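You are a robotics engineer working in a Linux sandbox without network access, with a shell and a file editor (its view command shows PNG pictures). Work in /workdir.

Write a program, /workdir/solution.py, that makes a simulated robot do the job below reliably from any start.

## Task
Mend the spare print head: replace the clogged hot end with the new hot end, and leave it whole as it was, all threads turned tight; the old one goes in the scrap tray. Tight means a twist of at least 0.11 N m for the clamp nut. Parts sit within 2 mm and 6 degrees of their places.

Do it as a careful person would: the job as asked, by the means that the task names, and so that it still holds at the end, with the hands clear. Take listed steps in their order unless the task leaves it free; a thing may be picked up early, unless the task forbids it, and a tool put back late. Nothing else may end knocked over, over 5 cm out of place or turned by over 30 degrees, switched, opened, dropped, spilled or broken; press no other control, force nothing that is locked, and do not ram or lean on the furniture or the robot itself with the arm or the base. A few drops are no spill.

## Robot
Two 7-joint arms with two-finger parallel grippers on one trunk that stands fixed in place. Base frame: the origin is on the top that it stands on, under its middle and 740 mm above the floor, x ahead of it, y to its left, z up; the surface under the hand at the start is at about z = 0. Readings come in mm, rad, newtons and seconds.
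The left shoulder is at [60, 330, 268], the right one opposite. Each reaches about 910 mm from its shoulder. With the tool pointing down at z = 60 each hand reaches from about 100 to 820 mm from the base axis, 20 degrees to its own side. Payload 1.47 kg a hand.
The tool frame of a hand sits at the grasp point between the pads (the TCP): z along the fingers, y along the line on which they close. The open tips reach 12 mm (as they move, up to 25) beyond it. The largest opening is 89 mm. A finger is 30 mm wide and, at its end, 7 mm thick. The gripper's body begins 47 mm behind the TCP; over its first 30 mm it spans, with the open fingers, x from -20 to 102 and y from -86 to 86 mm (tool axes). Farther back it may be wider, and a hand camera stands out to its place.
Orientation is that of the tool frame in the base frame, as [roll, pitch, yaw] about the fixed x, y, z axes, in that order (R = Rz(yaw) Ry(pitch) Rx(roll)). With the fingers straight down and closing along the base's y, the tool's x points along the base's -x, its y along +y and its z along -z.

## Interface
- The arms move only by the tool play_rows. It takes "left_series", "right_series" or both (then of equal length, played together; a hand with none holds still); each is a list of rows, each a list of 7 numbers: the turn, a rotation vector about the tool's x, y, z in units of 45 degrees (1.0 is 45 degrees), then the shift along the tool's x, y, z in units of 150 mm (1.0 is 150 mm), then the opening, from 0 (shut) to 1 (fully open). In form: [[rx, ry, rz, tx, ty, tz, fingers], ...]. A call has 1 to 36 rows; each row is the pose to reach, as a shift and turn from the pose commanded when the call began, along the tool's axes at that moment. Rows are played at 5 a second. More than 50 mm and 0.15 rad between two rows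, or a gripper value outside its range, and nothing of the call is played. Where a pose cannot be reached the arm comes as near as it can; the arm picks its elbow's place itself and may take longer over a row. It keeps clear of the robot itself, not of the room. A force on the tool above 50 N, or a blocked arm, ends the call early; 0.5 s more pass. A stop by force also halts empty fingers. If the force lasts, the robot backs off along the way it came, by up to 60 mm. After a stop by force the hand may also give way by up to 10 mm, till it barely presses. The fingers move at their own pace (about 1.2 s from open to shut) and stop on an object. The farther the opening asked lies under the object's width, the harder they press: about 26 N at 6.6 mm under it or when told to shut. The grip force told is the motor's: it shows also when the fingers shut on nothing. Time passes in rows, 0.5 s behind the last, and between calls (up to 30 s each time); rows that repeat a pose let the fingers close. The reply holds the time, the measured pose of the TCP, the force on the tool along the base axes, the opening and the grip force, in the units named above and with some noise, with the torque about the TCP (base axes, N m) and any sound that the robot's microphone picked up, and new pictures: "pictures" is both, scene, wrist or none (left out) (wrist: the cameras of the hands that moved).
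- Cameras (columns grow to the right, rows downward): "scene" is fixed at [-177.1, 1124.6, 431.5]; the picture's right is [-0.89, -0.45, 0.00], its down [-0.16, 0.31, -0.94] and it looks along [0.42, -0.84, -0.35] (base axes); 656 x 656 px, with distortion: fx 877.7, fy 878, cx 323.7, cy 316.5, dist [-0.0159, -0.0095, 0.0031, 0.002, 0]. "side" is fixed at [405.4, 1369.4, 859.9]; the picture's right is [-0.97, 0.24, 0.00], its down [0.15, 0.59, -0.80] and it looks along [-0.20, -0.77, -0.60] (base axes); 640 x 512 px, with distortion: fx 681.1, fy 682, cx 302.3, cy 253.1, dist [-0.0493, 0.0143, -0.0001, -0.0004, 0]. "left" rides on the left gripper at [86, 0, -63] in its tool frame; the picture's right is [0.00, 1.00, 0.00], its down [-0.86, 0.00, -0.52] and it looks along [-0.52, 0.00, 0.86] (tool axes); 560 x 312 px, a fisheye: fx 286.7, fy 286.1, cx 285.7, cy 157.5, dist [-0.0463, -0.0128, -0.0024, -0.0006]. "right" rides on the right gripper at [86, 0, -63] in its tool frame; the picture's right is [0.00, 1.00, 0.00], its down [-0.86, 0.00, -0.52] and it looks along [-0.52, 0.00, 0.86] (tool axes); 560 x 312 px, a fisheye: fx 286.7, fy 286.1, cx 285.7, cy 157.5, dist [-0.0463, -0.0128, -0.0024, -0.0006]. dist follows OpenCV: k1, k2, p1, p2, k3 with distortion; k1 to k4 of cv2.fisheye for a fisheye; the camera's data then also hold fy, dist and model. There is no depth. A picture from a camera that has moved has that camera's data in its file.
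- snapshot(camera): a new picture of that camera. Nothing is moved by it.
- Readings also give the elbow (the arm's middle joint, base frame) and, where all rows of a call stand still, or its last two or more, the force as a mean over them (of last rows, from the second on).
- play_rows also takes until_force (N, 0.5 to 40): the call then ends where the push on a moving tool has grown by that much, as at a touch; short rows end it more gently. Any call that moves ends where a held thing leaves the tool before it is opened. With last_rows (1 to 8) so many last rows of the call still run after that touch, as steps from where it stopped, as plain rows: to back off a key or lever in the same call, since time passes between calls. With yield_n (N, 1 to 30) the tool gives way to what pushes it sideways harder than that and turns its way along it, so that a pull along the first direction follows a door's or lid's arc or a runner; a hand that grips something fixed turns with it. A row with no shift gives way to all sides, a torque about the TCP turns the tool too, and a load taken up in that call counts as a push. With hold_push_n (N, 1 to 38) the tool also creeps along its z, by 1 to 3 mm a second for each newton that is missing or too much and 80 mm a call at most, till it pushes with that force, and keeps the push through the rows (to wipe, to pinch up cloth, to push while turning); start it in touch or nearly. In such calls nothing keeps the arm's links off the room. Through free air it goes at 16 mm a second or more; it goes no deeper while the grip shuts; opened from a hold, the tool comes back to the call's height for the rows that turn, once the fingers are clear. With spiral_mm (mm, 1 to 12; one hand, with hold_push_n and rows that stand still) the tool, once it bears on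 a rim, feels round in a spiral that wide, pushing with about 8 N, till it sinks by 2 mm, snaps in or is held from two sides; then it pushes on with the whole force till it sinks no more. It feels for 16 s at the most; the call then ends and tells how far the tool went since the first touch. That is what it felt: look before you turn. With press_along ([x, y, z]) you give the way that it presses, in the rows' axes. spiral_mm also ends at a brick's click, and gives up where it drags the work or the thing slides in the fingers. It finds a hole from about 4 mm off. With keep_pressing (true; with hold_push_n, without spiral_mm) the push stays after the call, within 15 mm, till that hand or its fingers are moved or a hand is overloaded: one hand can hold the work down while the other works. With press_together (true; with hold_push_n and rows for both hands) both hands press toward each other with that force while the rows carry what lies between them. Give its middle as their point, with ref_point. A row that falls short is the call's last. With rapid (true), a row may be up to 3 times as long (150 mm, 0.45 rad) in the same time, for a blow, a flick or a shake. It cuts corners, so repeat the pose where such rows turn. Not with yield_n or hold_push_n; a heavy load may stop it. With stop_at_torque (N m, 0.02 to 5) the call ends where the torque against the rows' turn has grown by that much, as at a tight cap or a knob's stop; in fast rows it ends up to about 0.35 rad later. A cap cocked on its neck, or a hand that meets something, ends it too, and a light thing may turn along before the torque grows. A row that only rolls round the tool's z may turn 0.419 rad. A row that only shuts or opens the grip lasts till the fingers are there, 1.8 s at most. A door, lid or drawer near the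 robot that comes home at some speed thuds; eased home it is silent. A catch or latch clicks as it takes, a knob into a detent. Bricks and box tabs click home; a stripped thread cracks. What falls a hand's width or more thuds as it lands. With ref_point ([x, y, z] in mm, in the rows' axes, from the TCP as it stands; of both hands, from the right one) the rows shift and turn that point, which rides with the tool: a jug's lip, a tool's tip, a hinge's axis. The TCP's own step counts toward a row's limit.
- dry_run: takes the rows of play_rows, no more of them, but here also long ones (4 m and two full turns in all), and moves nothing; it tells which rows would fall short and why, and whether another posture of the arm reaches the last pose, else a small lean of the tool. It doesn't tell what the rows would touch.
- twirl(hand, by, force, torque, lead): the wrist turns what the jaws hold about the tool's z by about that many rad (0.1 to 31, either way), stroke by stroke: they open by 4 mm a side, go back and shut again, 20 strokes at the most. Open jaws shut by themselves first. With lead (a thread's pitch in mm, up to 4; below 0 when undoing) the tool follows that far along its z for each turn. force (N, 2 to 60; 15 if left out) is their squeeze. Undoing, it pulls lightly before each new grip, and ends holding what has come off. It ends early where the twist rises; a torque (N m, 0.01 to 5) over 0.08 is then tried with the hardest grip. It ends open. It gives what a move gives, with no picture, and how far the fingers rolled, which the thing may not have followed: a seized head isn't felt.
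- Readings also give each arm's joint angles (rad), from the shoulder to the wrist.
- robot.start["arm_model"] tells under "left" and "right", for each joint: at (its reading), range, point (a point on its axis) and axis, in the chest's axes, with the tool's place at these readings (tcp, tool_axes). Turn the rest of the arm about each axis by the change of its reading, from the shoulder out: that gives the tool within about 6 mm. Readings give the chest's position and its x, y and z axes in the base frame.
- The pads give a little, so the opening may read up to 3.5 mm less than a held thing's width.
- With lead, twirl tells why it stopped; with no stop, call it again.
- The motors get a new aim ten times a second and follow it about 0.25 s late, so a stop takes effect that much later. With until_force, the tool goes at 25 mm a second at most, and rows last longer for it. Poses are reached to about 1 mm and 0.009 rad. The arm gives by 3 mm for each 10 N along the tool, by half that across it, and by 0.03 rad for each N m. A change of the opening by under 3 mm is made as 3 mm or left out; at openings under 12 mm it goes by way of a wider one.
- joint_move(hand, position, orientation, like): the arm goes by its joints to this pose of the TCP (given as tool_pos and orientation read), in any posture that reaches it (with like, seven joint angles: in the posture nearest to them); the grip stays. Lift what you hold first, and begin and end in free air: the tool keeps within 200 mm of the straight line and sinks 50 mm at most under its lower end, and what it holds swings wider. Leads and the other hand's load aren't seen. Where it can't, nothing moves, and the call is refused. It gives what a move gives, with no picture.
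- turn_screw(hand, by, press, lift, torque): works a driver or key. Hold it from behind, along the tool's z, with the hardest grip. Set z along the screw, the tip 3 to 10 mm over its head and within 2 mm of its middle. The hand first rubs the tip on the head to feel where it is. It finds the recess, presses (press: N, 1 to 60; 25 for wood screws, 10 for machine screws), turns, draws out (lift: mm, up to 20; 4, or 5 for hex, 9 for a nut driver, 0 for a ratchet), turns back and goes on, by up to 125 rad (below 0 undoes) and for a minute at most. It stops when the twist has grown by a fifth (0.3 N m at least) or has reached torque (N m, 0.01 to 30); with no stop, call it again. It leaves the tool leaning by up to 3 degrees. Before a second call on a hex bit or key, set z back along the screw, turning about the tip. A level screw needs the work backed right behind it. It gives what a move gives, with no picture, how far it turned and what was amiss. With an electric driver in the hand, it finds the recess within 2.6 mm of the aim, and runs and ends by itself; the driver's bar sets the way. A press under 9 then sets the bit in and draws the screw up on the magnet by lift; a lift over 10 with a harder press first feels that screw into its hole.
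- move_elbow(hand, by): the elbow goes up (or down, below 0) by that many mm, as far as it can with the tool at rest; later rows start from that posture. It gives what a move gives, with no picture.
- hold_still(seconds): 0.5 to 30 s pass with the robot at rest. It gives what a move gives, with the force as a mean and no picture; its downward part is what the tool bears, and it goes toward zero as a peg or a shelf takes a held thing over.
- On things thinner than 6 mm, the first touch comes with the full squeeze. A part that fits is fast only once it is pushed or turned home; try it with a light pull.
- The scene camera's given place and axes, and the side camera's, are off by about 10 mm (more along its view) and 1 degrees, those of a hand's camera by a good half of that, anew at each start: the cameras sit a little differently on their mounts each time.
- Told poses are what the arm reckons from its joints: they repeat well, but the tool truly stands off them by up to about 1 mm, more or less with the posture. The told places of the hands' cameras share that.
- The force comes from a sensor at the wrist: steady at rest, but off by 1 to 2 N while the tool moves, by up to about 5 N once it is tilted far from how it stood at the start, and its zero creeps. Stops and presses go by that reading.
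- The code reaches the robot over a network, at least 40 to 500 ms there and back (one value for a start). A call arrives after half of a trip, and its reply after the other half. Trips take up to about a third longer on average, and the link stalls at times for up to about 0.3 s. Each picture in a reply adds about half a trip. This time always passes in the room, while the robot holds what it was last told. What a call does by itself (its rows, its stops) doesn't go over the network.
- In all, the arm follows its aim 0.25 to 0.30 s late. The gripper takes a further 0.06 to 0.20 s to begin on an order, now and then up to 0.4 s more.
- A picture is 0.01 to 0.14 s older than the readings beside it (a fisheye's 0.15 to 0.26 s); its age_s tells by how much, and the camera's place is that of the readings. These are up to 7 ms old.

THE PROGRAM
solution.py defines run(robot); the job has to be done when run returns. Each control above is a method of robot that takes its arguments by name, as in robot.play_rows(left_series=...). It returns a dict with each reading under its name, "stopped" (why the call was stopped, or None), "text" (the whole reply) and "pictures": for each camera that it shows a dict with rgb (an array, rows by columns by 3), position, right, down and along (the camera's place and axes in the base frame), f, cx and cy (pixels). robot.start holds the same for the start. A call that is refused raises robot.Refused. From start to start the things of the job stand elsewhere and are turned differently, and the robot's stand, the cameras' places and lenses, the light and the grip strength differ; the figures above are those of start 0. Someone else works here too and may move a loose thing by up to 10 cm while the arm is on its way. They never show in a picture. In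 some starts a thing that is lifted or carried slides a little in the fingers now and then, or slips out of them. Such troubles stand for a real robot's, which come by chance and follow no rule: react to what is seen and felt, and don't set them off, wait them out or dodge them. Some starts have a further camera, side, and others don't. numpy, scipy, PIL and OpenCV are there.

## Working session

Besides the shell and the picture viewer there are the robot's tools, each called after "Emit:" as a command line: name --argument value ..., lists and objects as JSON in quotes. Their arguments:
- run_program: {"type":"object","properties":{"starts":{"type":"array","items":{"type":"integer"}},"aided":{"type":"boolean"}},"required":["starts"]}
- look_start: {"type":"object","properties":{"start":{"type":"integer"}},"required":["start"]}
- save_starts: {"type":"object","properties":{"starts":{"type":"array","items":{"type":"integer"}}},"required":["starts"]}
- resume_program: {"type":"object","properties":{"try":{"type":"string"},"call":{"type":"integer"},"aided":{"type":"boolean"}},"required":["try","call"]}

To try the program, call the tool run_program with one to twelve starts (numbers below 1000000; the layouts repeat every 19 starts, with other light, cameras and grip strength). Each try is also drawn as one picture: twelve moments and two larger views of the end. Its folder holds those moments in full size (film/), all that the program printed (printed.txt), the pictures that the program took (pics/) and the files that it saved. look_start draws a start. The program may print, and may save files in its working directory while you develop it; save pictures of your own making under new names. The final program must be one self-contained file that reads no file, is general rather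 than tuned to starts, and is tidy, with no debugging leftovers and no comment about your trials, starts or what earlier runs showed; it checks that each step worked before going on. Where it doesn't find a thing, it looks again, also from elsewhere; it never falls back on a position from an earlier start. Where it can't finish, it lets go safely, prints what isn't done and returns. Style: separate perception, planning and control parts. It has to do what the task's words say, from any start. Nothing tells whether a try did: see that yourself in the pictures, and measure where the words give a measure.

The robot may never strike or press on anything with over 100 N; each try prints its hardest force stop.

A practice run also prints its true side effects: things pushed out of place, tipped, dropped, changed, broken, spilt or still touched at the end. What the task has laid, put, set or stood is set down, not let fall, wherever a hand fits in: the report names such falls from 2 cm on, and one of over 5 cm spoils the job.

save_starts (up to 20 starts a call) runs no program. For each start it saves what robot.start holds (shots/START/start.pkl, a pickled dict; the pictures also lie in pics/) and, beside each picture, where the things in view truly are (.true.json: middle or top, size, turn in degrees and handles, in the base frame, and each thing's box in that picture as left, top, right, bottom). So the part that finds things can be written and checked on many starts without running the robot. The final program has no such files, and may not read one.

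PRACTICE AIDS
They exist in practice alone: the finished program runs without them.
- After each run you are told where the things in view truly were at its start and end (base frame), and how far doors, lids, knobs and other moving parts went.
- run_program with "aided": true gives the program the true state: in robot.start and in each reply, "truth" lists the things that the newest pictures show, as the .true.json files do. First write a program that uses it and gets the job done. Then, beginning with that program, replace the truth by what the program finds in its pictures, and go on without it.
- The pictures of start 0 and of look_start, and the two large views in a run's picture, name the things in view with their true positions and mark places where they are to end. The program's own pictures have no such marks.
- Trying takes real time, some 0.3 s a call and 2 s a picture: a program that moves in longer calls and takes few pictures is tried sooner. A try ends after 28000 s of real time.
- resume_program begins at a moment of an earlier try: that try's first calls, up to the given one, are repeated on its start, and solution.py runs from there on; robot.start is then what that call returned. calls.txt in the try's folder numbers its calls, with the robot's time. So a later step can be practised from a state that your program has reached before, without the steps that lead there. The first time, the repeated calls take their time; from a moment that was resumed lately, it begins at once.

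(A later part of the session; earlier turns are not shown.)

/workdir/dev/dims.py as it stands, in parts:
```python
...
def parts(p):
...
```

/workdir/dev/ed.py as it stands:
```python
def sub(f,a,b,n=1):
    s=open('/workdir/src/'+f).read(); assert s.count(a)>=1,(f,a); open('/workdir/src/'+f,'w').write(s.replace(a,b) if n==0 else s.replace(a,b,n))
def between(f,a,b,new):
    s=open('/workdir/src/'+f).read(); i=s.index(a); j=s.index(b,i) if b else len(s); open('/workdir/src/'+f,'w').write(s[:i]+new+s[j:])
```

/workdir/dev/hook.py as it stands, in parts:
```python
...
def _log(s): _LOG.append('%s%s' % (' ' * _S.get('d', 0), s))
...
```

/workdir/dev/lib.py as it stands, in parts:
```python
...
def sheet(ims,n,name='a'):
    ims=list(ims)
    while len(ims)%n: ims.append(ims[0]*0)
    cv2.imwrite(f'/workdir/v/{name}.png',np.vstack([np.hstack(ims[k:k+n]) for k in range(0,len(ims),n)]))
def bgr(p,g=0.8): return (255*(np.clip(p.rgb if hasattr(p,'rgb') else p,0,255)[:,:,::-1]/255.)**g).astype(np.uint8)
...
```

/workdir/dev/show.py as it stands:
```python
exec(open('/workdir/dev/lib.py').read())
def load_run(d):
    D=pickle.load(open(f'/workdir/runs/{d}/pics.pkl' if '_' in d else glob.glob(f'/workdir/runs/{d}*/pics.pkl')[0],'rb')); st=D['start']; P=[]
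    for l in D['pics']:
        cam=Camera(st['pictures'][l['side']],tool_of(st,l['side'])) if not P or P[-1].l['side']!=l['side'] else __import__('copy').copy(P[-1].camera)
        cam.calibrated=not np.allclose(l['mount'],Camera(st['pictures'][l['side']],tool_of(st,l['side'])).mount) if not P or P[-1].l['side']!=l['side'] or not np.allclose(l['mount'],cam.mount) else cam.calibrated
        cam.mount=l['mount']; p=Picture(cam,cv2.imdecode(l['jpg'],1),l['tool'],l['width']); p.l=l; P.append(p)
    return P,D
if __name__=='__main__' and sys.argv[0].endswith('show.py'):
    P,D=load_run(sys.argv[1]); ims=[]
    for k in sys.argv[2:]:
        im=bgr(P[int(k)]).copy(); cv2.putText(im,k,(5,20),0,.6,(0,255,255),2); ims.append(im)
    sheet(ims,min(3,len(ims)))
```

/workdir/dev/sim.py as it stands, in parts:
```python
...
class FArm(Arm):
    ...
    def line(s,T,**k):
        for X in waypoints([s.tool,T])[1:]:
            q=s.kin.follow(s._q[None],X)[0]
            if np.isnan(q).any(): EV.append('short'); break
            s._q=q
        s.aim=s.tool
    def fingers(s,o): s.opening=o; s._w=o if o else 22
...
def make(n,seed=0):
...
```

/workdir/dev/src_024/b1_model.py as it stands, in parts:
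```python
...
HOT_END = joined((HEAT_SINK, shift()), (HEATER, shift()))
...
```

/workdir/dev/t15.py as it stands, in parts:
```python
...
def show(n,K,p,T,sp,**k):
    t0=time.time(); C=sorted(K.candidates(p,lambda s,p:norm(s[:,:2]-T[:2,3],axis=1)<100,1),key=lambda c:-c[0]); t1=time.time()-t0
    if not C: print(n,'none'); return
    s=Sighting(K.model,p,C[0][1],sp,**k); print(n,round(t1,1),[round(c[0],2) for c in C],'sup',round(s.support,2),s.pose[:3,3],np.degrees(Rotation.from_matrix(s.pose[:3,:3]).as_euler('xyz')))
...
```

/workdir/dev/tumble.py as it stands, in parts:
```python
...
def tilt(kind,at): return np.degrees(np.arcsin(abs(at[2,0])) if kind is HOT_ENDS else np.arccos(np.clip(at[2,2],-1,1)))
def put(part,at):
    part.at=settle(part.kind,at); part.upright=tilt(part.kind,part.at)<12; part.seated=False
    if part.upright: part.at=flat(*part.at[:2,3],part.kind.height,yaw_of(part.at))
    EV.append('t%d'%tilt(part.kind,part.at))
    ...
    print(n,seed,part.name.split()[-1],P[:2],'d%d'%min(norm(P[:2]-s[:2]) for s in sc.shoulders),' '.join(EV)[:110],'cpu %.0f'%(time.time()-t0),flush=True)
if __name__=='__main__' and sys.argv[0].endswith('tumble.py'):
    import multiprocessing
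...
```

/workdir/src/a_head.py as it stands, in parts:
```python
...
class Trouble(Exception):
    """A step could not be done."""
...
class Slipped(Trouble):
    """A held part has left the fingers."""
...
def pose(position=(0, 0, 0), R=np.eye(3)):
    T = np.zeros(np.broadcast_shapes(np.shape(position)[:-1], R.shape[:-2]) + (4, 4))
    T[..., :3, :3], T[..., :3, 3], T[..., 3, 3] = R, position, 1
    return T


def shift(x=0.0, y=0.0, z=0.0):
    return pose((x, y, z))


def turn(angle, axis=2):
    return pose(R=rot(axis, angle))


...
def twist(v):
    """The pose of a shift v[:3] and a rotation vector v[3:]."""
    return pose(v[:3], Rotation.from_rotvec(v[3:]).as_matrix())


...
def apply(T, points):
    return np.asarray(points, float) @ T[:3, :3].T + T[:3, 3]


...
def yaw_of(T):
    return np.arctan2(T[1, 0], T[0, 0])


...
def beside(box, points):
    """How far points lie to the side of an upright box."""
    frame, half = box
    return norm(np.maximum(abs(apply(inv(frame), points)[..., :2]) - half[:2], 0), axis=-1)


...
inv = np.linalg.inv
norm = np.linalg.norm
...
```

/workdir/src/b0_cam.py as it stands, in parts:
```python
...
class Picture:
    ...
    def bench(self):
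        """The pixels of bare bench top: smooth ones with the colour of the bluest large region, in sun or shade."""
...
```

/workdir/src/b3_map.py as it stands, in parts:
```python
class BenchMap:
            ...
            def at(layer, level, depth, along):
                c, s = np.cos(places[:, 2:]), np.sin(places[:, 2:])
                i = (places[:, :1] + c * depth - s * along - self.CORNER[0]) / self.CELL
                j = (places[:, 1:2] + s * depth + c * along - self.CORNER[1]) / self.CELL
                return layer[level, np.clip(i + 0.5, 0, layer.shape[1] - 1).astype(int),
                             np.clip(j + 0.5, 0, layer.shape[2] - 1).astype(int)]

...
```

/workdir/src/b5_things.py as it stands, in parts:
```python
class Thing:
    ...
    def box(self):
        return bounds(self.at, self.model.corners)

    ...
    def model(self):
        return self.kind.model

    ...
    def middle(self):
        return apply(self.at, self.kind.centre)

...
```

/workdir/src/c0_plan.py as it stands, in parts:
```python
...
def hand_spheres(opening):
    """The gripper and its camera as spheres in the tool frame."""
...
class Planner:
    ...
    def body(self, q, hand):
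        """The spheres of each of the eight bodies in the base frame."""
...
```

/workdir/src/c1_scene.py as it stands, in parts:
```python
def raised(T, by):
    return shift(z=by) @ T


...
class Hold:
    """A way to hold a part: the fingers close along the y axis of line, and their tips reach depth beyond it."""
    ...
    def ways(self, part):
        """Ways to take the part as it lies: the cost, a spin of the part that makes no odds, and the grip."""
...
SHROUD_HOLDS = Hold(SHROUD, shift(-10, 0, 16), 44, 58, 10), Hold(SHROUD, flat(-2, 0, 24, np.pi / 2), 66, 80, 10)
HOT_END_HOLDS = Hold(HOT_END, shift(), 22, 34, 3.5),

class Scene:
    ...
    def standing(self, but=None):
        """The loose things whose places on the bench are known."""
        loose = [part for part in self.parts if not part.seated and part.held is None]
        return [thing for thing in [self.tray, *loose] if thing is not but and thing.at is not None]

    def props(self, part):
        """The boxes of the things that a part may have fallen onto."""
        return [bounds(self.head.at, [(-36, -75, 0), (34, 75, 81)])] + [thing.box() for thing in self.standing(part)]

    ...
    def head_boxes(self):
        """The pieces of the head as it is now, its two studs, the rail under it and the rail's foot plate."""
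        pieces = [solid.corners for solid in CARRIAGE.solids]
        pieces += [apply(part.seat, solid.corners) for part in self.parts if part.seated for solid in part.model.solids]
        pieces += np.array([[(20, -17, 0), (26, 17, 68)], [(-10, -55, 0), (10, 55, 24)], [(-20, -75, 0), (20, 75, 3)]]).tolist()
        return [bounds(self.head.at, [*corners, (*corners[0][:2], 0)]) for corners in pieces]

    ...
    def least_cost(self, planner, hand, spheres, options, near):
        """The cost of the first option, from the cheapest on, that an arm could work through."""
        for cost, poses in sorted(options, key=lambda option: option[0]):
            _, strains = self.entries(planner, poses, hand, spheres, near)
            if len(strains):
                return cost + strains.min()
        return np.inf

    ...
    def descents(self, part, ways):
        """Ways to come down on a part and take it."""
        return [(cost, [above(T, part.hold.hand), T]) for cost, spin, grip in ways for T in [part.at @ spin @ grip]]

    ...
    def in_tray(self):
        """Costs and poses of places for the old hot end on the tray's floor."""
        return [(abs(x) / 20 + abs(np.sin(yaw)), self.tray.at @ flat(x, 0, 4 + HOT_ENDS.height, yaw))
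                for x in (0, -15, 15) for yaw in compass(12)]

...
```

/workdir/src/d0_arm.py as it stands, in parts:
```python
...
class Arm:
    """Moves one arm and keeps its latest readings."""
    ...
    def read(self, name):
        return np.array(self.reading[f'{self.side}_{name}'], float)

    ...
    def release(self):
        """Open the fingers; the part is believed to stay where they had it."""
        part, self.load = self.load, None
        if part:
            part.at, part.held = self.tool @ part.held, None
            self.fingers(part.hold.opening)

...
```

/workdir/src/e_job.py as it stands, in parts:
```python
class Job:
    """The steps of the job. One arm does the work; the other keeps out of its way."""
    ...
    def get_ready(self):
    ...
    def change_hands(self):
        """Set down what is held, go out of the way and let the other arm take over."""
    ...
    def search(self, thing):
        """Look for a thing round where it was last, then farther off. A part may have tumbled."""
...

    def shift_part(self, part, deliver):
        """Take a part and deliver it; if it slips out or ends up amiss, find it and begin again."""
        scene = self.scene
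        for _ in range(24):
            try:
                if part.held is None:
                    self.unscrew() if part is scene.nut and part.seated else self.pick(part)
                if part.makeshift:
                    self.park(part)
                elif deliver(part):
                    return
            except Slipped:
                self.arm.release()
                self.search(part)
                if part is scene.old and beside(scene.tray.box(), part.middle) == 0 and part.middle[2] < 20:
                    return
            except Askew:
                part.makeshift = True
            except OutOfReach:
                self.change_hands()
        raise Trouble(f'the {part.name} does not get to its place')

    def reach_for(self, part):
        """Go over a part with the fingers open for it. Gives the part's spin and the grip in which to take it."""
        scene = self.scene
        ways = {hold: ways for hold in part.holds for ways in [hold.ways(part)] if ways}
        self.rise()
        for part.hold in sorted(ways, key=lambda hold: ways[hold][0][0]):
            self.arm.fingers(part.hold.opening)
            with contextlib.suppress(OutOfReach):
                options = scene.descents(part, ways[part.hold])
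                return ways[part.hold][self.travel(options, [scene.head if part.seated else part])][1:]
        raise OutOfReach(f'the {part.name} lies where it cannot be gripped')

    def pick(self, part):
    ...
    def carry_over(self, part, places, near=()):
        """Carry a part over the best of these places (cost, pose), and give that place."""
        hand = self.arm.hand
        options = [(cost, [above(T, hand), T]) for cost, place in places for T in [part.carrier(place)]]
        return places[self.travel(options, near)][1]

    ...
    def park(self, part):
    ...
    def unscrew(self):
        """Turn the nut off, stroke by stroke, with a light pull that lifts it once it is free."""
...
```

View /workdir/v/a.png

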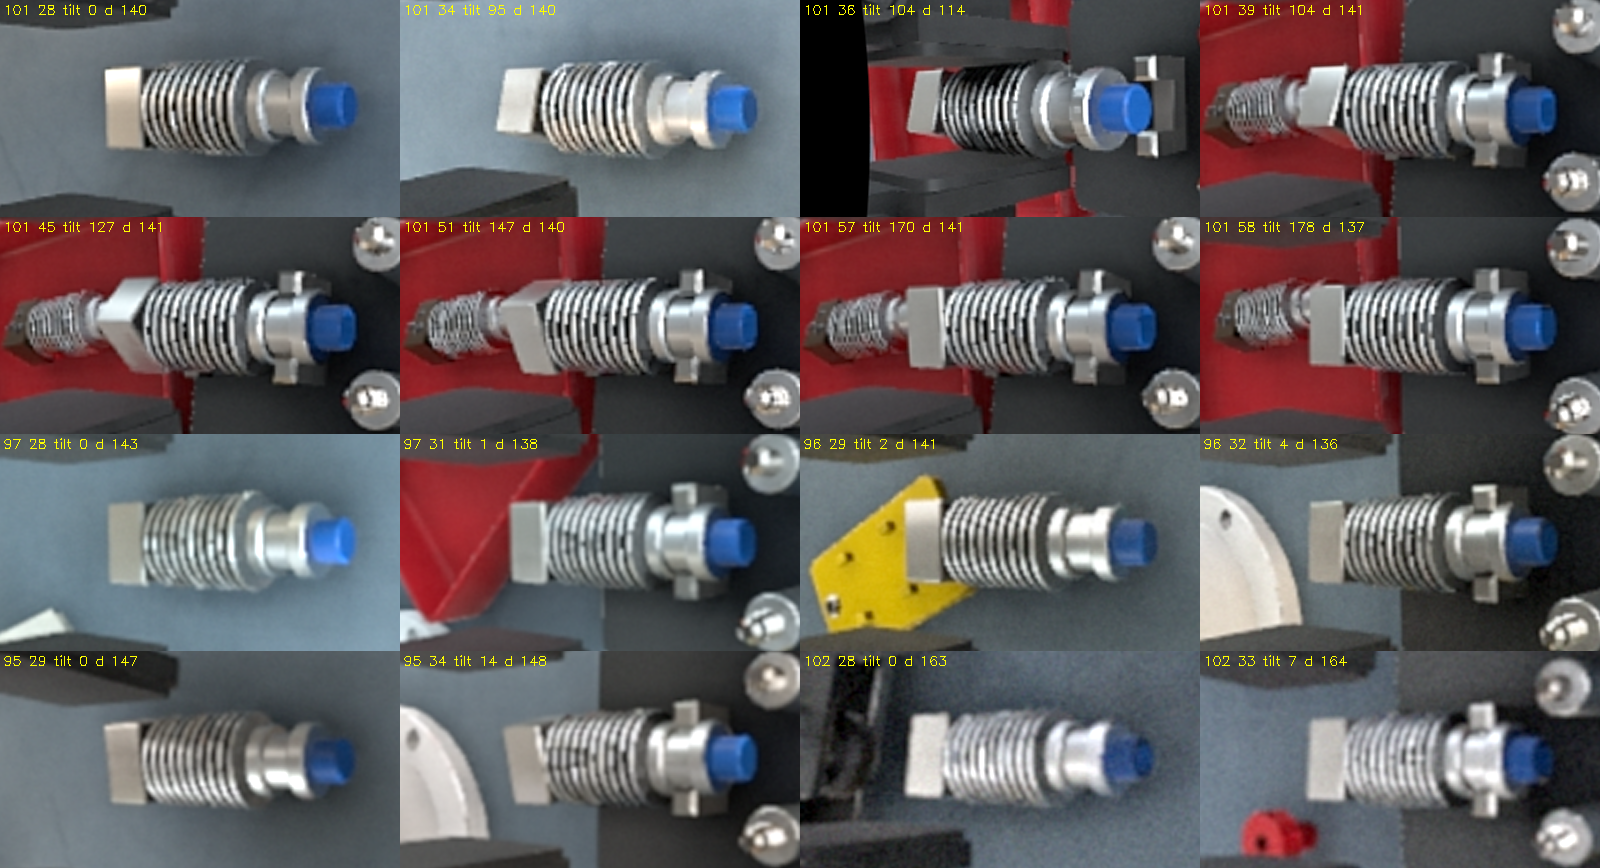

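```bash
cd /workdir; python3 - <<'E'
exec(open('/workdir/dev/show.py').read().split("if __name__")[0])
ims=[]
for d,ks in (('027_start111',(33,34,35)),('027_start109',(46,47,48))):
    P,D=load_run(d)
    for k in ks: ims.append(bgr(P[k]).copy())
    print(P[ks[-1]].l['at'])
sheet(ims,3)
E
```

```text
{'print head': array([[  1.  ,   0.  ,  -0.  , 229.98],
       [ -0.  ,   1.  ,  -0.  , 320.06],
       [  0.  ,   0.  ,   1.  ,  -0.  ],
       [  0.  ,   0.  ,   0.  ,   1.  ]]), 'scrap tray': array([[ -0.05,  -1.  ,   0.  , 229.26],
       [  1.  ,  -0.05,   0.  , 519.38],
       [  0.  ,   0.  ,   1.  ,   0.  ],
       [  0.  ,   0.  ,   0.  ,   1.  ]]), 'clamp nut': array([[ -1.  ,  -0.  ,   0.  , 320.39],
       [  0.  ,  -1.  ,   0.  , 330.36],
       [  0.  ,   0.  ,   1.  ,   0.  ],
       [  0.  ,   0.  ,   0.  ,   1.  ]]), 'fan shroud': array([[  1.  ,   0.  ,   0.  , 335.76],
       [ -0.  ,   1.  ,   0.  , 409.66],
       [  0.  ,   0.  ,   1.  ,   0.  ],
       [  0.  ,   0.  ,   0.  ,   1.  ]]), 'clogged hot end': array([[  0.5 ,  -0.87,   0.  , 163.45],
       [  0.87,   0.5 ,   0.  , 355.93],
       [  0.  ,   0.  ,   1.  ,  10.8 ],
       [  0.  ,   0.  ,   0.  ,   1.  ]]), 'new hot end': array([[  0.54,  -0.84,   0.  , 285.01],
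       [  0.84,   0.54,   0.  , 203.68],
       [  0.  ,   0.  ,   1.  ,  10.8 ],
       [  0.  ,   0.  ,   0.  ,   1.  ]])}
{'print head': array([[  1.  ,  -0.  ,   0.  , 229.91],
       [  0.  ,   1.  ,   0.  , 269.95],
       [ -0.  ,  -0.  ,   1.  ,  -0.  ],
       [  0.  ,   0.  ,   0.  ,   1.  ]]), 'scrap tray': array([[ -0.05,  -1.  ,   0.  , 229.98],
       [  1.  ,  -0.05,   0.  , 469.93],
       [  0.  ,   0.  ,   1.  ,   0.  ],
       [  0.  ,   0.  ,   0.  ,   1.  ]]), 'clamp nut': array([[ -0.  ,  -1.  ,   0.  , 320.09],
       [  1.  ,  -0.  ,   0.  , 189.81],
       [  0.  ,   0.  ,   1.  ,   0.  ],
       [  0.  ,   0.  ,   0.  ,   1.  ]]), 'fan shroud': array([[  0.71,   0.71,   0.  , 296.99],
       [ -0.71,   0.71,   0.  , 112.84],
       [  0.  ,   0.  ,   1.  ,   0.  ],
       [  0.  ,   0.  ,   0.  ,   1.  ]]), 'clogged hot end': array([[  0.15,  -0.99,   0.  , 162.2 ],
       [  0.99,   0.15,   0.  , 312.39],
       [  0.  ,   0.  ,   1.  ,  10.8 ],
       [  0.  ,   0.  ,   0.  ,   1.  ]]), 'new hot end': array([[  0.06,  -1.  ,   0.  , 140.83],
       [  1.  ,   0.06,   0.  , 140.2 ],
       [  0.  ,   0.  ,   1.  ,  10.8 ],
       [  0.  ,   0.  ,   0.  ,   1.  ]])}
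```

View /workdir/v/a.png

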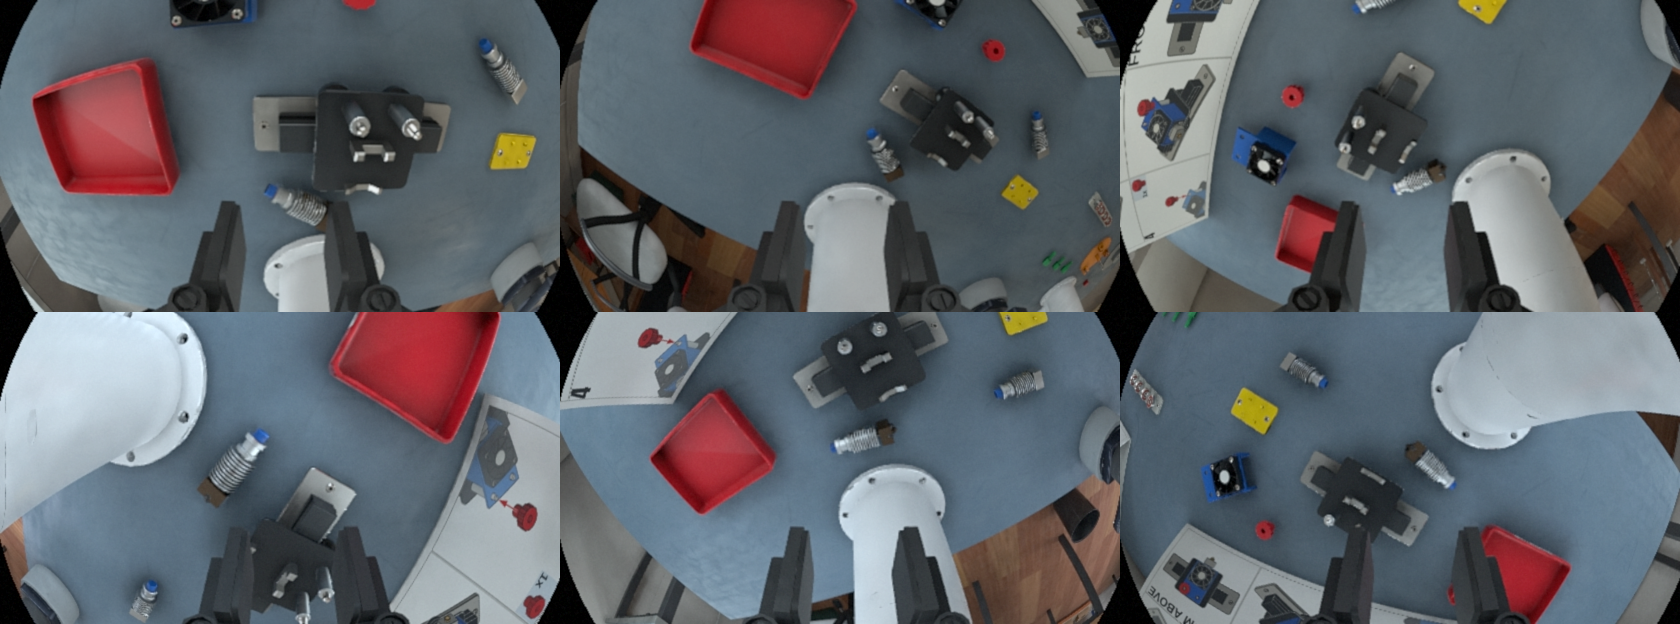

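```bash
cd /workdir; python3 - <<'E'
import pickle
SC=pickle.load(open('dev/scenes.pkl','rb'))
for n in (0,5): print({k:v for k,v in SC[n]['truth'].items() if 'hot' in str(k)})
E
cat dev/lib.py | head -30; cat src/b4_find.py
```

```text
{'new hot end': {'name': 'new hot end', 'centre': [319.0, 323.0, 11.0], 'size': [22.0, 67.0, 22.0], 'yaw': 154.0, 'tilt': 0, 'foot_top_z': [0.0, 22.0]}, ('clogged hot end', 209.0, 370.0): {'name': 'clogged hot end', 'centre': [209.0, 370.0, 44.0], 'size': [22.0, 67.0, 22.0], 'yaw': -90.0, 'tilt': 0, 'foot_top_z': [33.0, 55.0]}}
{'new hot end': {'name': 'new hot end', 'centre': [133.0, 208.0, 11.0], 'size': [22.0, 67.0, 22.0], 'yaw': -176.0, 'tilt': 0, 'foot_top_z': [0.0, 22.0]}, ('clogged hot end', 209.0, 270.0): {'name': 'clogged hot end', 'centre': [209.0, 270.0, 44.0], 'size': [22.0, 67.0, 22.0], 'yaw': -90.0, 'tilt': 0, 'foot_top_z': [33.0, 55.0]}}
import sys, pickle, time, glob, json, os
_src='/workdir/src/'
for _f in sorted(glob.glob(_src+'[a-e]*.py')): exec(compile(open(_f).read(),_f,'exec'))
np.set_printoptions(precision=2,suppress=True,linewidth=200)
def tool_of(r,s): return pose(r[s+'_tool_pos'],Rotation.from_euler('xyz',r[s+'_orientation']).as_matrix())
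def start_pics(st):
    out=[]
    for s in ('left','right'):
        T=tool_of(st,s); out.append(Picture(Camera(st['pictures'][s],T),st['pictures'][s]['rgb'],T,88.7))
    return out
def sheet(ims,n,name='a'):
    ims=list(ims)
    while len(ims)%n: ims.append(ims[0]*0)
    cv2.imwrite(f'/workdir/v/{name}.png',np.vstack([np.hstack(ims[k:k+n]) for k in range(0,len(ims),n)]))
def bgr(p,g=0.8): return (255*(np.clip(p.rgb if hasattr(p,'rgb') else p,0,255)[:,:,::-1]/255.)**g).astype(np.uint8)
def load_survey(f):
    D=pickle.load(open(f,'rb')); st=D['start']
    class Rb: start=st
    arms={s:Arm(Rb,s) for s in ('left','right')}
    b=BenchMap(np.vstack([MAST]+[a.spheres() for a in arms.values()]))
    truth={}
    for l in D['log']:
        b.add(Picture(arms[l['side']].camera,l['rgb'],l['tool'],l['width']))
        for t in l['truth'] or []: truth[(t['name'],tuple(t.get('centre',t.get('top'))))]=t
    return b,arms,list(truth.values()),D
def mapim(b):
    eq=b.outline(); ins=(b.cells[...,:2]@eq[:,:2].T+eq[:,2]).max(-1)<0
    im=np.zeros(b.bare.shape+(3,),np.uint8); im[ins]=70; im[b.bare]=(0,130,0); return im
def mappx(b,p): return (int((p[1]-b.CORNER[1])/b.CELL),int((p[0]-b.CORNER[0])/b.CELL))
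def overlay(model,p,T,im,f,off,col=(0,255,0)):
class Kind:
    """A kind of thing: its shape, its paints (the first leads) and the size of the blot that it makes in a picture.

    It stands with its frame at a height over the bench, looks the same so often in a full turn (symmetry),
    and may be round about one of its axes (axle).
    """

    def __init__(self, model, paints, blot, height=0, symmetry=1, axle=None):
        self.model, self.paints, self.blot, self.height, self.symmetry = model, paints, blot, height, symmetry
        self.centre, self.paint = model.corners.mean(0), next(iter(paints))
        self.spins = [shift()] if axle is None else [turn(angle, axle) for angle in compass(24)]

    def likeness(self, picture, at, reach=0):
        """How well the paints match, up to 1, at the best place within reach (pixels) of a pose; and that pose."""
        corner, masks = self.model.draw(picture, at)
        size = np.array(next(iter(masks.values())).shape[::-1])
        if size.max() > 700:
            return 0.0, at
        response = np.zeros((2 * reach + 1, 2 * reach + 1), np.float32)
        for paint, weight in self.paints.items():
            inside = masks[paint]
            around = (cv2.dilate(inside.astype(np.uint8), np.ones((9, 9))) > 0) & ~inside
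            template = (inside / (inside.sum() + 1) - around / (around.sum() + 1)).astype(np.float32)
            move = np.c_[np.eye(2), reach - corner]
            window = cv2.warpAffine(picture.paints[paint], move, tuple((size + 2 * reach).tolist()))
            response += weight / 2 * cv2.matchTemplate(window, template, cv2.TM_CCORR)
        _, score, _, best = cv2.minMaxLoc(response)
        middle = apply(at, self.centre)
        moved = picture.on_level(picture.pixels(middle) + best - reach, middle[2])
        return score, pose(moved - middle) @ at

    def candidates(self, picture, allowed):
        """Scores and poses of what may be this thing standing on the bench, at points that are allowed."""
        height = self.height + self.centre[2]
        rows, columns = np.indices((300, 300)) - 150
        cell = (picture.eye[2, 3] - height) / 100
        grid = np.dstack([picture.eye[0, 3] + cell * rows, picture.eye[1, 3] + cell * columns, 0 * rows + height])
        paint = picture.sample(np.maximum(picture.paints[self.paint], 0), grid)
        blots = ndimage.gaussian_filter(paint, self.blot / cell) - ndimage.gaussian_filter(paint, 2.5 * self.blot / cell)
        peaks = (blots > 0.12) & (blots == ndimage.maximum_filter(blots, int(4 * self.blot / cell) + 3))
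        seeds = grid[peaks][np.argsort(-blots[peaks])]
        found = []
        for seed in seeds[allowed(seeds, picture)][:8]:
            reach = int(35 * picture.camera.focal[0] / norm(seed - picture.eye[:3, 3]))
            _, at = likeliest(self.likeness(picture, flat(*seed, yaw) @ shift(*-self.centre), reach)
                              for yaw in np.arange(0, 2 * np.pi / self.symmetry, np.pi / 12))
            found.append(self.refined(picture, at))
        return found

    def turned(self, at, R):
        """A pose turned about the thing's middle."""
        middle = apply(at, self.centre)
        return pose(middle - R @ middle, R) @ at

    def refined(self, picture, at):
        """The best match within a few pixels and degrees of a pose."""
        return likeliest(self.likeness(picture, self.turned(at, R), 5) for R in rot(2, np.arange(-3, 4) * 0.05))

    def triangulated(self, pictures, at, reach):
        """The match that several pictures agree on, within reach (pixels) of a pose."""
        middle, weight, pull = apply(at, self.centre), 0.01 * np.eye(3), np.zeros(3)
        for picture in pictures:
            score, seen = self.likeness(picture, at, reach)
            ray = apply(seen, self.centre) - picture.eye[:3, 3]
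            across = score ** 2 * (np.eye(3) - np.outer(ray, ray) / (ray @ ray))
            weight, pull = weight + across, pull + across @ (picture.eye[:3, 3] - middle)
        at = pose(np.linalg.solve(weight, pull)) @ at
        return np.mean([self.likeness(picture, at, 1)[0] for picture in pictures]), at

    def any_way_up(self, pictures, guess, doubt):
        """The poses near a guess, turned any way, that match several pictures best and are least in doubt."""
        def match(at, R, reach):
            score, at = self.triangulated(pictures, self.turned(at, R), reach)
            return score - doubt(at), at

        turns = [np.eye(3), *Rotation.random(200 if len(self.spins) > 1 else 900, 0).as_matrix()]
        _, found = likeliest(match(guess, R, 70) for R in turns[:40])
        guess = pose(apply(found - guess, self.centre)) @ guess
        matches = [match(guess, R, 24) for R in turns]
        for count, step in ((12, 0.25), (10, 0.16), (8, 0.1), (6, 0.06)):
            nudges = [np.eye(3)] + [rot(axis, way * step) for axis in range(3) for way in (1, -1)]
            matches = [likeliest(match(at, R, 6) for R in nudges) for _, at in ranked(matches)[:count]]
        return [at for _, at in matches]

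    def nearest(self, at, other):
        """The shift and turn from one pose to another, leaving out a spin that makes no odds."""
        return min((untwist(inv(at) @ other @ spin) for spin in self.spins), key=lambda gap: norm(gap[3:]))


def ranked(matches):
    return sorted(matches, key=lambda match: -match[0])


def likeliest(matches):
    return max(matches, key=lambda match: match[0])


HEADS = Kind(HEAD, {'blue': 0.45, 'red': 0.35, 'black': 0.2}, 12)
TRAYS = Kind(TRAY, {'red': 1.0}, 35, symmetry=2)
HOT_ENDS = Kind(HOT_END, {'metal': 0.7, 'blue': 0.3}, 9, height=10.8, axle=0)
SHROUDS = Kind(SHROUD, {'blue': 0.7, 'black': 0.3}, 12)
NUTS = Kind(NUT, {'red': 1.0}, 7, symmetry=360, axle=2)
```

```bash
cd /workdir; cat > dev/feas.py <<'E'
exec(open('/workdir/dev/tumble.py').read().split("if __name__=='__main__' and sys.argv[0].endswith('tumble")[0])
def feas(n,k,N):
    global EV; EV=[]; job=make(n,0); sc=job.scene; rng=np.random.default_rng(k+1000*n)
    job.get_ready()
    part=[sc.nut,sc.shroud,sc.old][k]
    for p in sc.parts[:k]: job.shift_part(p,job.park)
    seat=part.at[:3,3].copy(); r=(8,20,10)[k]
    room=ndimage.distance_transform_edt(sc.bench.bare|(norm(sc.bench.cells[...,:2]-sc.head.at[:2,3],axis=-1)<110))*4; pts=sc.bench.cells[room>r]; pts=pts[norm(pts[:,:2]-seat[:2],axis=1)<120]
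    part.seated=False; boxes=sc.head_boxes()+[t.box() for t in sc.standing(part)]; out=[]
    for _ in range(N):
        while True:
            P=rng.choice(pts); put(part,pose(P,Rotation.random(random_state=rng).as_matrix())); C=apply(part.at,part.model.corners)
            if all(beside(b,C).min()>1 for b in boxes) and all(norm(C[:,:2]-s[:2],axis=1).min()>66 for s in sc.shoulders): break
        ok=''
        for h,hold in enumerate(part.holds):
            part.hold=hold; ways=hold.ways(part)
            for arm in (job.arm,job.other):
                idle=job.other if arm is job.arm else job.arm
                base=np.vstack([idle.planner.body(idle.q,idle.hand)[0],[*idle.kin.shoulder,140]])
                if ways and not ok and np.isfinite(sc.least_cost(arm.planner,hand_spheres(hold.opening),base,sc.descents(part,ways),[part])): ok=str(h)+('' if arm is job.arm else 'o')
        loc=apply(inv(sc.head.at),part.middle)[:2]
        out.append(ok or 'X(%d,%d y%d t%d d%d)'%(*loc,np.degrees(yaw_of(inv(sc.head.at)@part.at)),tilt(part.kind,part.at),min(norm(part.middle[:2]-s[:2]) for s in sc.shoulders)))
    print(n,part.name.split()[-1],' '.join(out),flush=True)
import multiprocessing
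def f(a): feas(*a)
with multiprocessing.Pool(2) as P: P.map(f,[(n,k,int(sys.argv[2])) for k in eval(sys.argv[1]) for n in [int(a) for a in sys.argv[3:]]],1)
E
python3 - <<'E'
exec(open('/workdir/dev/ed.py').read())
sub('c1_scene.py',"HOT_END_HOLDS = Hold(HOT_END, shift(), 22, 34, 3.5),","HOT_END_HOLDS = Hold(HOT_END, shift(), 22, 34, 3.5), Hold(HOT_END, turn(np.pi / 2), 67, 80, 6.5)")
E
cat dev/ed.py; grep -n HOT_END_HOLDS src/*; time OMP_NUM_THREADS=1 python3 dev/feas.py [0,1,2] 30 0 16 5 9 2 7
```

```text
def sub(f,a,b,n=1):
    s=open('/workdir/src/'+f).read(); assert s.count(a)>=1,(f,a); open('/workdir/src/'+f,'w').write(s.replace(a,b) if n==0 else s.replace(a,b,n))
def between(f,a,b,new):
    s=open('/workdir/src/'+f).read(); i=s.index(a); j=s.index(b,i) if b else len(s); open('/workdir/src/'+f,'w').write(s[:i]+new+s[j:])
src/c1_scene.py:62:HOT_END_HOLDS = Hold(HOT_END, shift(), 22, 34, 3.5), Hold(HOT_END, turn(np.pi / 2), 67, 80, 6.5)
src/c1_scene.py:78:        self.old = Part('clogged hot end', HOT_ENDS, HOT_END_SEAT, shift(z=19.5), HOT_END_HOLDS)
src/c1_scene.py:79:        self.new = Part('new hot end', HOT_ENDS, HOT_END_SEAT, shift(z=19.5), HOT_END_HOLDS, seated=False)
0 nut 0 1 0 0 0 0 1 0 0 0 X(47,9 y100 t68 d223) 0 0 1 X(-93,-23 y38 t68 d78) 1 0 0 0 0 X(-54,30 y12 t68 d135) 0 1 1 0 0 0 0 0 0
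5 nut X(-80,40 y131 t68 d91) 0 0 0 0 0 0 0 0 0 0 0 0 X(-75,74 y20 t89 d95) 0 1 1 0 1 0 0 0 1 X(-73,22 y151 t89 d103) 1 0 1 0 0 1
16 nut 0 0 0 1 1 0 0 0 0 0 X(-85,17 y99 t179 d85) 0 0 0 0 0 0 X(90,-111 y135 t89 d287) 0 0 1 0 1 0 X(-90,54 y55 t90 d90) 0 0 1 1 0
9 nut 0 1 1 0 0 1 1 0 0 0 0 0 1 0 1 X(-69,1 y-162 t89 d187) 0 1 1 1 1 0 0 1 0 0 1 0 0 1
2 nut 1 0 0 0 0 0 0 0 1 X(63,97 y84 t68 d303) X(-77,-50 y40 t68 d103) 0 0 0 1 1 1 1 0 0 1 0 0 0 0 0 0 0 0 0
7 nut 0 1 0 0 0 0 1 0 0 0 X(61,42 y157 t89 d292) 1 0 0 X(44,51 y-161 t89 d301) 0 1 X(46,22 y111 t179 d272) X(60,54 y2 t68 d304) X(66,57 y170 t68 d307) 0 0 X(108,16 y48 t68 d270) X(62,90 y106 t68 d319) 0 0 0 X(90,50 y-30 t89 d302) 0 0
0 shroud 0 1 0 1 1 1 0 0 X(-86,38 y124 t179 d114) 0 1 0 0 X(-75,-106 y173 t90 d115) 0 1 0 1 1 1 0 0 1 1 0 X(75,2 y135 t90 d249) 0 0 1 0
16 shroud 0 0 X(-66,48 y-21 t102 d110) 0 1 0 1 X(-85,-49 y158 t0 d103) 0 0 0 X(-94,-83 y-111 t46 d120) X(-71,46 y-164 t179 d104) X(-74,70 y76 t0 d112) X(-65,24 y-109 t179 d104) 0 X(-54,48 y-1 t90 d121) X(-53,52 y-34 t90 d124) 0 0 0 0 0 1 0 0 0 X(-53,68 y-66 t90 d130) X(-64,-48 y-35 t90 d120) 1
5 shroud X(-55,75 y-18 t90 d115) 1 1 0 X(-81,29 y171 t90 d93) 1 0 1 0 1 0 X(-82,112 y-178 t90 d102) 1 0 1 X(-43,-104 y-17 t102 d208) 1 X(-67,86 y107 t90 d105) X(-72,63 y90 t179 d97) 0 0 1 0 X(-57,102 y-5 t90 d120) 1 0 0 0 1 0
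9 shroud 0 1 1 0 0 1 0 1 1 0 0 0 0 0 X(83,19 y4 t102 d290) 0 1 1 0 0 0 1 1 0 0 0 0 0 0 0
2 shroud 0 0 X(-98,-73 y118 t90 d75) 1 0 0 0 X(-35,132 y-151 t101 d264) 1 0 0 0 X(-7,118 y176 t179 d269) 0 1 1 0 0 0 1 0 0 0 0 1 1 1 0 1 1
7 shroud 1 0 0 0 1 0 0 0 X(-58,54 y-45 t90 d327) 1 X(-136,-4 y51 t90 d314) 0 0 0 X(56,43 y-79 t179 d293) 0 1 X(142,11 y28 t46 d274) 0 X(77,20 y-26 t90 d270) X(67,45 y66 t90 d295) 0 0 X(88,-62 y80 t102 d189) 1 1 0 0 1 0
0 end 1 0 0 0 0 0 0 0 0 1 0 0 0 0 0 0 0 0 X(-147,38 y170 t0 d81) X(-66,-21 y-49 t0 d105) 0 0 1 0 0 0 0 0 0 X(-68,-19 y-39 t0 d103)
16 end X(54,8 y-131 t0 d224) 0 X(-104,-79 y-98 t0 d110) 0 X(-101,-51 y-99 t0 d92) 1 0 X(-71,56 y-31 t0 d109) 0 0 0 0 1 0 0 X(-83,-5 y109 t0 d87) 0 0 0 0 0 0 0 0 0 0 0 0 0 1
9 end 0 0 0 0 0 0 1 0 0 0 0 0 0 0 0 0 0 0 1 0 0 0 0 0 0 0 0 0 0 0
2 end 0 0 0 0 0 1 0 0 0 0 0 1 0 0 0 0 X(-91,-27 y-160 t0 d104) 1 0 0 0 0 1 X(-68,-13 y138 t0 d131) 0 0 0 1 0 0
5 end 0 0 X(-74,70 y-50 t0 d95) X(-117,3 y59 t0 d77) 0 0 0 0 X(-77,93 y88 t0 d98) 0 0 0 1 X(-92,2 y-98 t0 d96) X(-63,10 y-81 t0 d117) X(-77,58 y-88 t0 d92) 0 0 0 0 X(-78,52 y104 t0 d91) 0 0 X(-97,91 y114 t0 d79) 0 0 0 0 0 1
7 end X(38,54 y106 t0 d305) 0 0 1 0 0 X(79,14 y-66 t0 d264) 1 X(84,37 y-75 t0 d288) 0 0 X(36,83 y101 t0 d327) 0 0 0 0 0 0 0 0 0 X(84,50 y87 t89 d301) 0 0 1 0 0 0 0 0
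real	4m39.092s
user	9m6.202s
sys	0m5.114s
```

```bash
cd /workdir; grep -h " j0 " runs/027_start*/log.txt | cut -c1-260 | head -20; echo; grep -h "REFUSED" runs/02[67]_start*/log.txt | cut -c1-200 | head; echo; grep -n "slipped out" -B6 -A14 runs/027_start123/log.txt | cut -c1-230 | sed -n 1,40p
```

```text
    #64 joint_move REFUSED it found no way there; nothing moved
    #305 joint_move REFUSED it found no way there; nothing moved
    #330 joint_move REFUSED it found no way there; nothing moved
    #331 joint_move REFUSED it found no way there; nothing moved
     #589 joint_move REFUSED it found no way there; nothing moved

233-    #250 t548 p5 {'until': 6}[286.5, 42.7, 45.6] yaw -45 w 43.9 F [-0.3, 0.3, 0.1] Mz -0.01 q [2.5, -1.3, -1.5, 2.5, -1.4, 1.4, 1.0]  err [-0.7, -0.0, 0.1]
234-    #251 t553 p23 {'until': 3.5}[287.5, 42.3, 37.4] yaw -45 w 43.9 F [-0.3, 0.1, 0.3] Mz -0.01 q [2.5, -1.3, -1.6, 2.5, -1.4, 1.4, 1.0] stopped in row 19 (left hand): force err [0.3, -0.4, 4.9]
235-   #252 t554 p2 [287.5, 42.3, 37.3] yaw -45 w 58.0 F [-0.1, 0.1, 0.2] Mz 0.00 q [2.5, -1.3, -1.6, 2.5, -1.4, 1.4, 1.0]  err [0.3, -0.4, -0.1]
236-   #253 t557 p7 [287.6, 42.7, 82.2] yaw -45 w 58.0 F [-0.1, 0.0, 0.0] Mz 0.00 q [2.5, -1.3, -1.4, 2.5, -1.3, 1.4, 1.0]  err [0.4, -0.0, -0.2]
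237-  spot pic35  -> S (297.47 32.71 0.00 | 0.0 0.0 -45.1) sup 0.82
238-shift_part clogged_end  -> None 
239: pick clogged_end !! Slipped('the clogged hot end slipped out of the fingers')
240-  reach_for clogged_end -> [(0.00 0.00 0.00 | 0.0 0.0 0.0),(0.00 0.00 19.50 | 180.0 0.0 0.0)] 
241-   #256 t560 p4 [287.2, 43.0, 139.9] yaw -45 w 58.0 F [-0.2, 0.0, 0.2] Mz -0.01 q [2.5, -1.3, -1.3, 2.4, -1.1, 1.5, 1.0]  err [0.0, 0.3, -0.1]
242-   #257 t562 p2 [287.2, 42.9, 140.1] yaw -45 w 34.0 F [-0.4, 0.1, 0.2] Mz -0.01 q [2.5, -1.3, -1.3, 2.4, -1.1, 1.5, 1.0]  err [0.0, 0.2, 0.1]
243-   travel [[0,[(209.47 170.12 140.00 | -180.0 0.0 0.1),(209.47 170.12 63.50 | -180.0 0.0 0.1)]]] [print_head] -> 0 q [1.9, -1.49, -0.97, 2.88, -0.97, 1.64, 1.69]
244-  home_in clogged_end (0.00 0.00 19.50 | 180.0 0.0 0.0) -> True 
245-   sight_head pic36 -> (229.73 169.94 0.09 | 0.0 -0.0 0.1) 
246-   #262 t570 p3 {'until': 8}[208.9, 169.9, 98.9] yaw -0 w 34.0 F [-0.5, 0.1, -0.1] Mz -0.02 q [1.9, -1.5, -1.1, 3.0, -1.1, 1.6, 1.7]  err [-0.4, -0.0, 0.3]
247-   sight_head pic37 -> (229.82 169.77 0.32 | 0.0 -0.0 0.1) 
248-   #265 t574 p2 {'until': 8}[208.9, 169.8, 75.5] yaw -0 w 34.0 F [-0.5, 0.0, 0.3] Mz -0.01 q [1.8, -1.4, -1.2, 3.0, -1.2, 1.5, 1.7]  err [-0.5, 0.1, -0.3]
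249-   #266 t576 p9 {'until': 5}[210.0, 169.6, 63.8] yaw -0 w 34.0 F [-0.4, 0.1, 0.0] Mz -0.01 q [1.8, -1.4, -1.3, 3.0, -1.3, 1.5, 1.7]  err [0.6, -0.1, -0.0]
250-  shut_on clogged_end -> True 
251-   #267 t578 p2 [210.0, 169.5, 63.8] yaw -0 w 22.1 F [-0.3, 0.2, 0.2] Mz -0.01 q [1.8, -1.4, -1.3, 3.0, -1.3, 1.5, 1.7]  err [0.6, -0.2, -0.0]
252-  #268 t581 p8 {'until': 15}[209.3, 169.8, 84.2] yaw -0 w 22.1 F [-0.5, 0.0, -0.6] Mz -0.01 q [1.9, -1.5, -1.2, 3.0, -1.2, 1.5, 1.7]  err [-0.1, 0.1, 0.4]
253-  #269 t582 p4 [209.0, 169.8, 142.7] yaw -0 w 0.0 F [-0.8, 0.1, -0.3] Mz -0.02 q [1.9, -1.5, -1.0, 2.9, -1.0, 1.6, 1.7] stopped in row 4 (left hand): the held thing left the tool err [-0.4, 0.1, 0.2]
```

```bash
cd /workdir; python3 - <<'E'
exec(open('/workdir/dev/ed.py').read())
between('e_job.py',"    def shift_part(self","    def reach_for(",'''    def shift_part(self, part, deliver):
        """Take a part and deliver it; if it slips out or ends up amiss, find it and begin again."""
        scene, handovers = self.scene, 0
        for _ in range(24):
            try:
                if part.held is None:
                    self.unscrew() if part is scene.nut and part.seated else self.pick(part)
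                if part.makeshift:
                    self.park(part)
                elif deliver(part):
                    return
            except Slipped:
                self.arm.release()
                self.search(part)
            except Askew:
                part.makeshift = True
            except OutOfReach:
                if part is scene.old and part.held is None and scene.lies_in_tray(part):
                    return
                handovers += 1
                if handovers > 6:
                    raise
                self.change_hands()
        raise Trouble(f'the {part.name} does not get to its place')

''')
sub('c1_scene.py','''    def props(self, part):''','''    def lies_in_tray(self, part):
        return beside(self.tray.box(), part.middle) == 0 and part.middle[2] < 20

    def props(self, part):''')
E
cat > dev/p3.py <<'E'

# ---------------- practice: hot ends only; first grip of the new one end to end ----------------
_take, _rise, _ways = Arm.take, Job.rise, Hold.ways
def _take2(self, part, held, makeshift=False):
    _take(self, part, held, makeshift)
    if 'rng' not in _S: _S['rng'] = np.random.default_rng(int(np.asarray(self.robot.start['pictures']['left']['rgb']).sum())); _S['drops'] = 0
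    if part.name.startswith('new'): _S['ends'] = True
    _S['drop'] = not makeshift and _S['drops'] < 2 and part.name.startswith('clog')
def _rise2(self):
    arm = self.arm
    if arm.load and _S.get('drop'):
        _S['drop'] = False; _S['drops'] += 1; rng = _S['rng']
        if _S['drops'] == 2:
            _rise(self); self.carry_over(arm.load, self.scene.in_tray(), [self.scene.tray]); arm.line(raised(arm.aim, 80 - arm.aim[2, 3]))
        else:
            h = rng.uniform(10, max(11, 150 - arm.aim[2, 3]))
            arm.line(raised(arm.aim, h))
            arm.line(arm.aim @ twist(np.r_[rng.uniform(-8, 0), rng.uniform(-5, 5), 0, rng.uniform(-.1, .1), rng.uniform(-.2, .2), 0]))
        _log('DROP %s from %.0f' % (arm.load.name, arm.aim[2, 3]))
        arm.fingers(arm.width + 4)
        raise Slipped('practice')
    return _rise(self)
def _ways2(self, part):
    if part.name.startswith('new') and 'drops' in _S and not _S.get('ends') and self is part.holds[0]: return []
    return _ways(self, part)
Arm.take, Job.rise, Hold.ways = _take2, _rise2, _ways2
E
cat build.sh; ./build.sh dev/p3.py; rm -rf runs/022_* runs/025_*; df -h . | tail -1
```

```text
#!/bin/sh
# ./build.sh [final]
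cd /workdir; cat src/*.py > solution.py
[ "$1" = final ] || cat dev/hook.py $1 >> solution.py
python3 -c "exec(open('/workdir/solution.py').read())"
/dev/vda        252G  2.5G   79G   4% /
```

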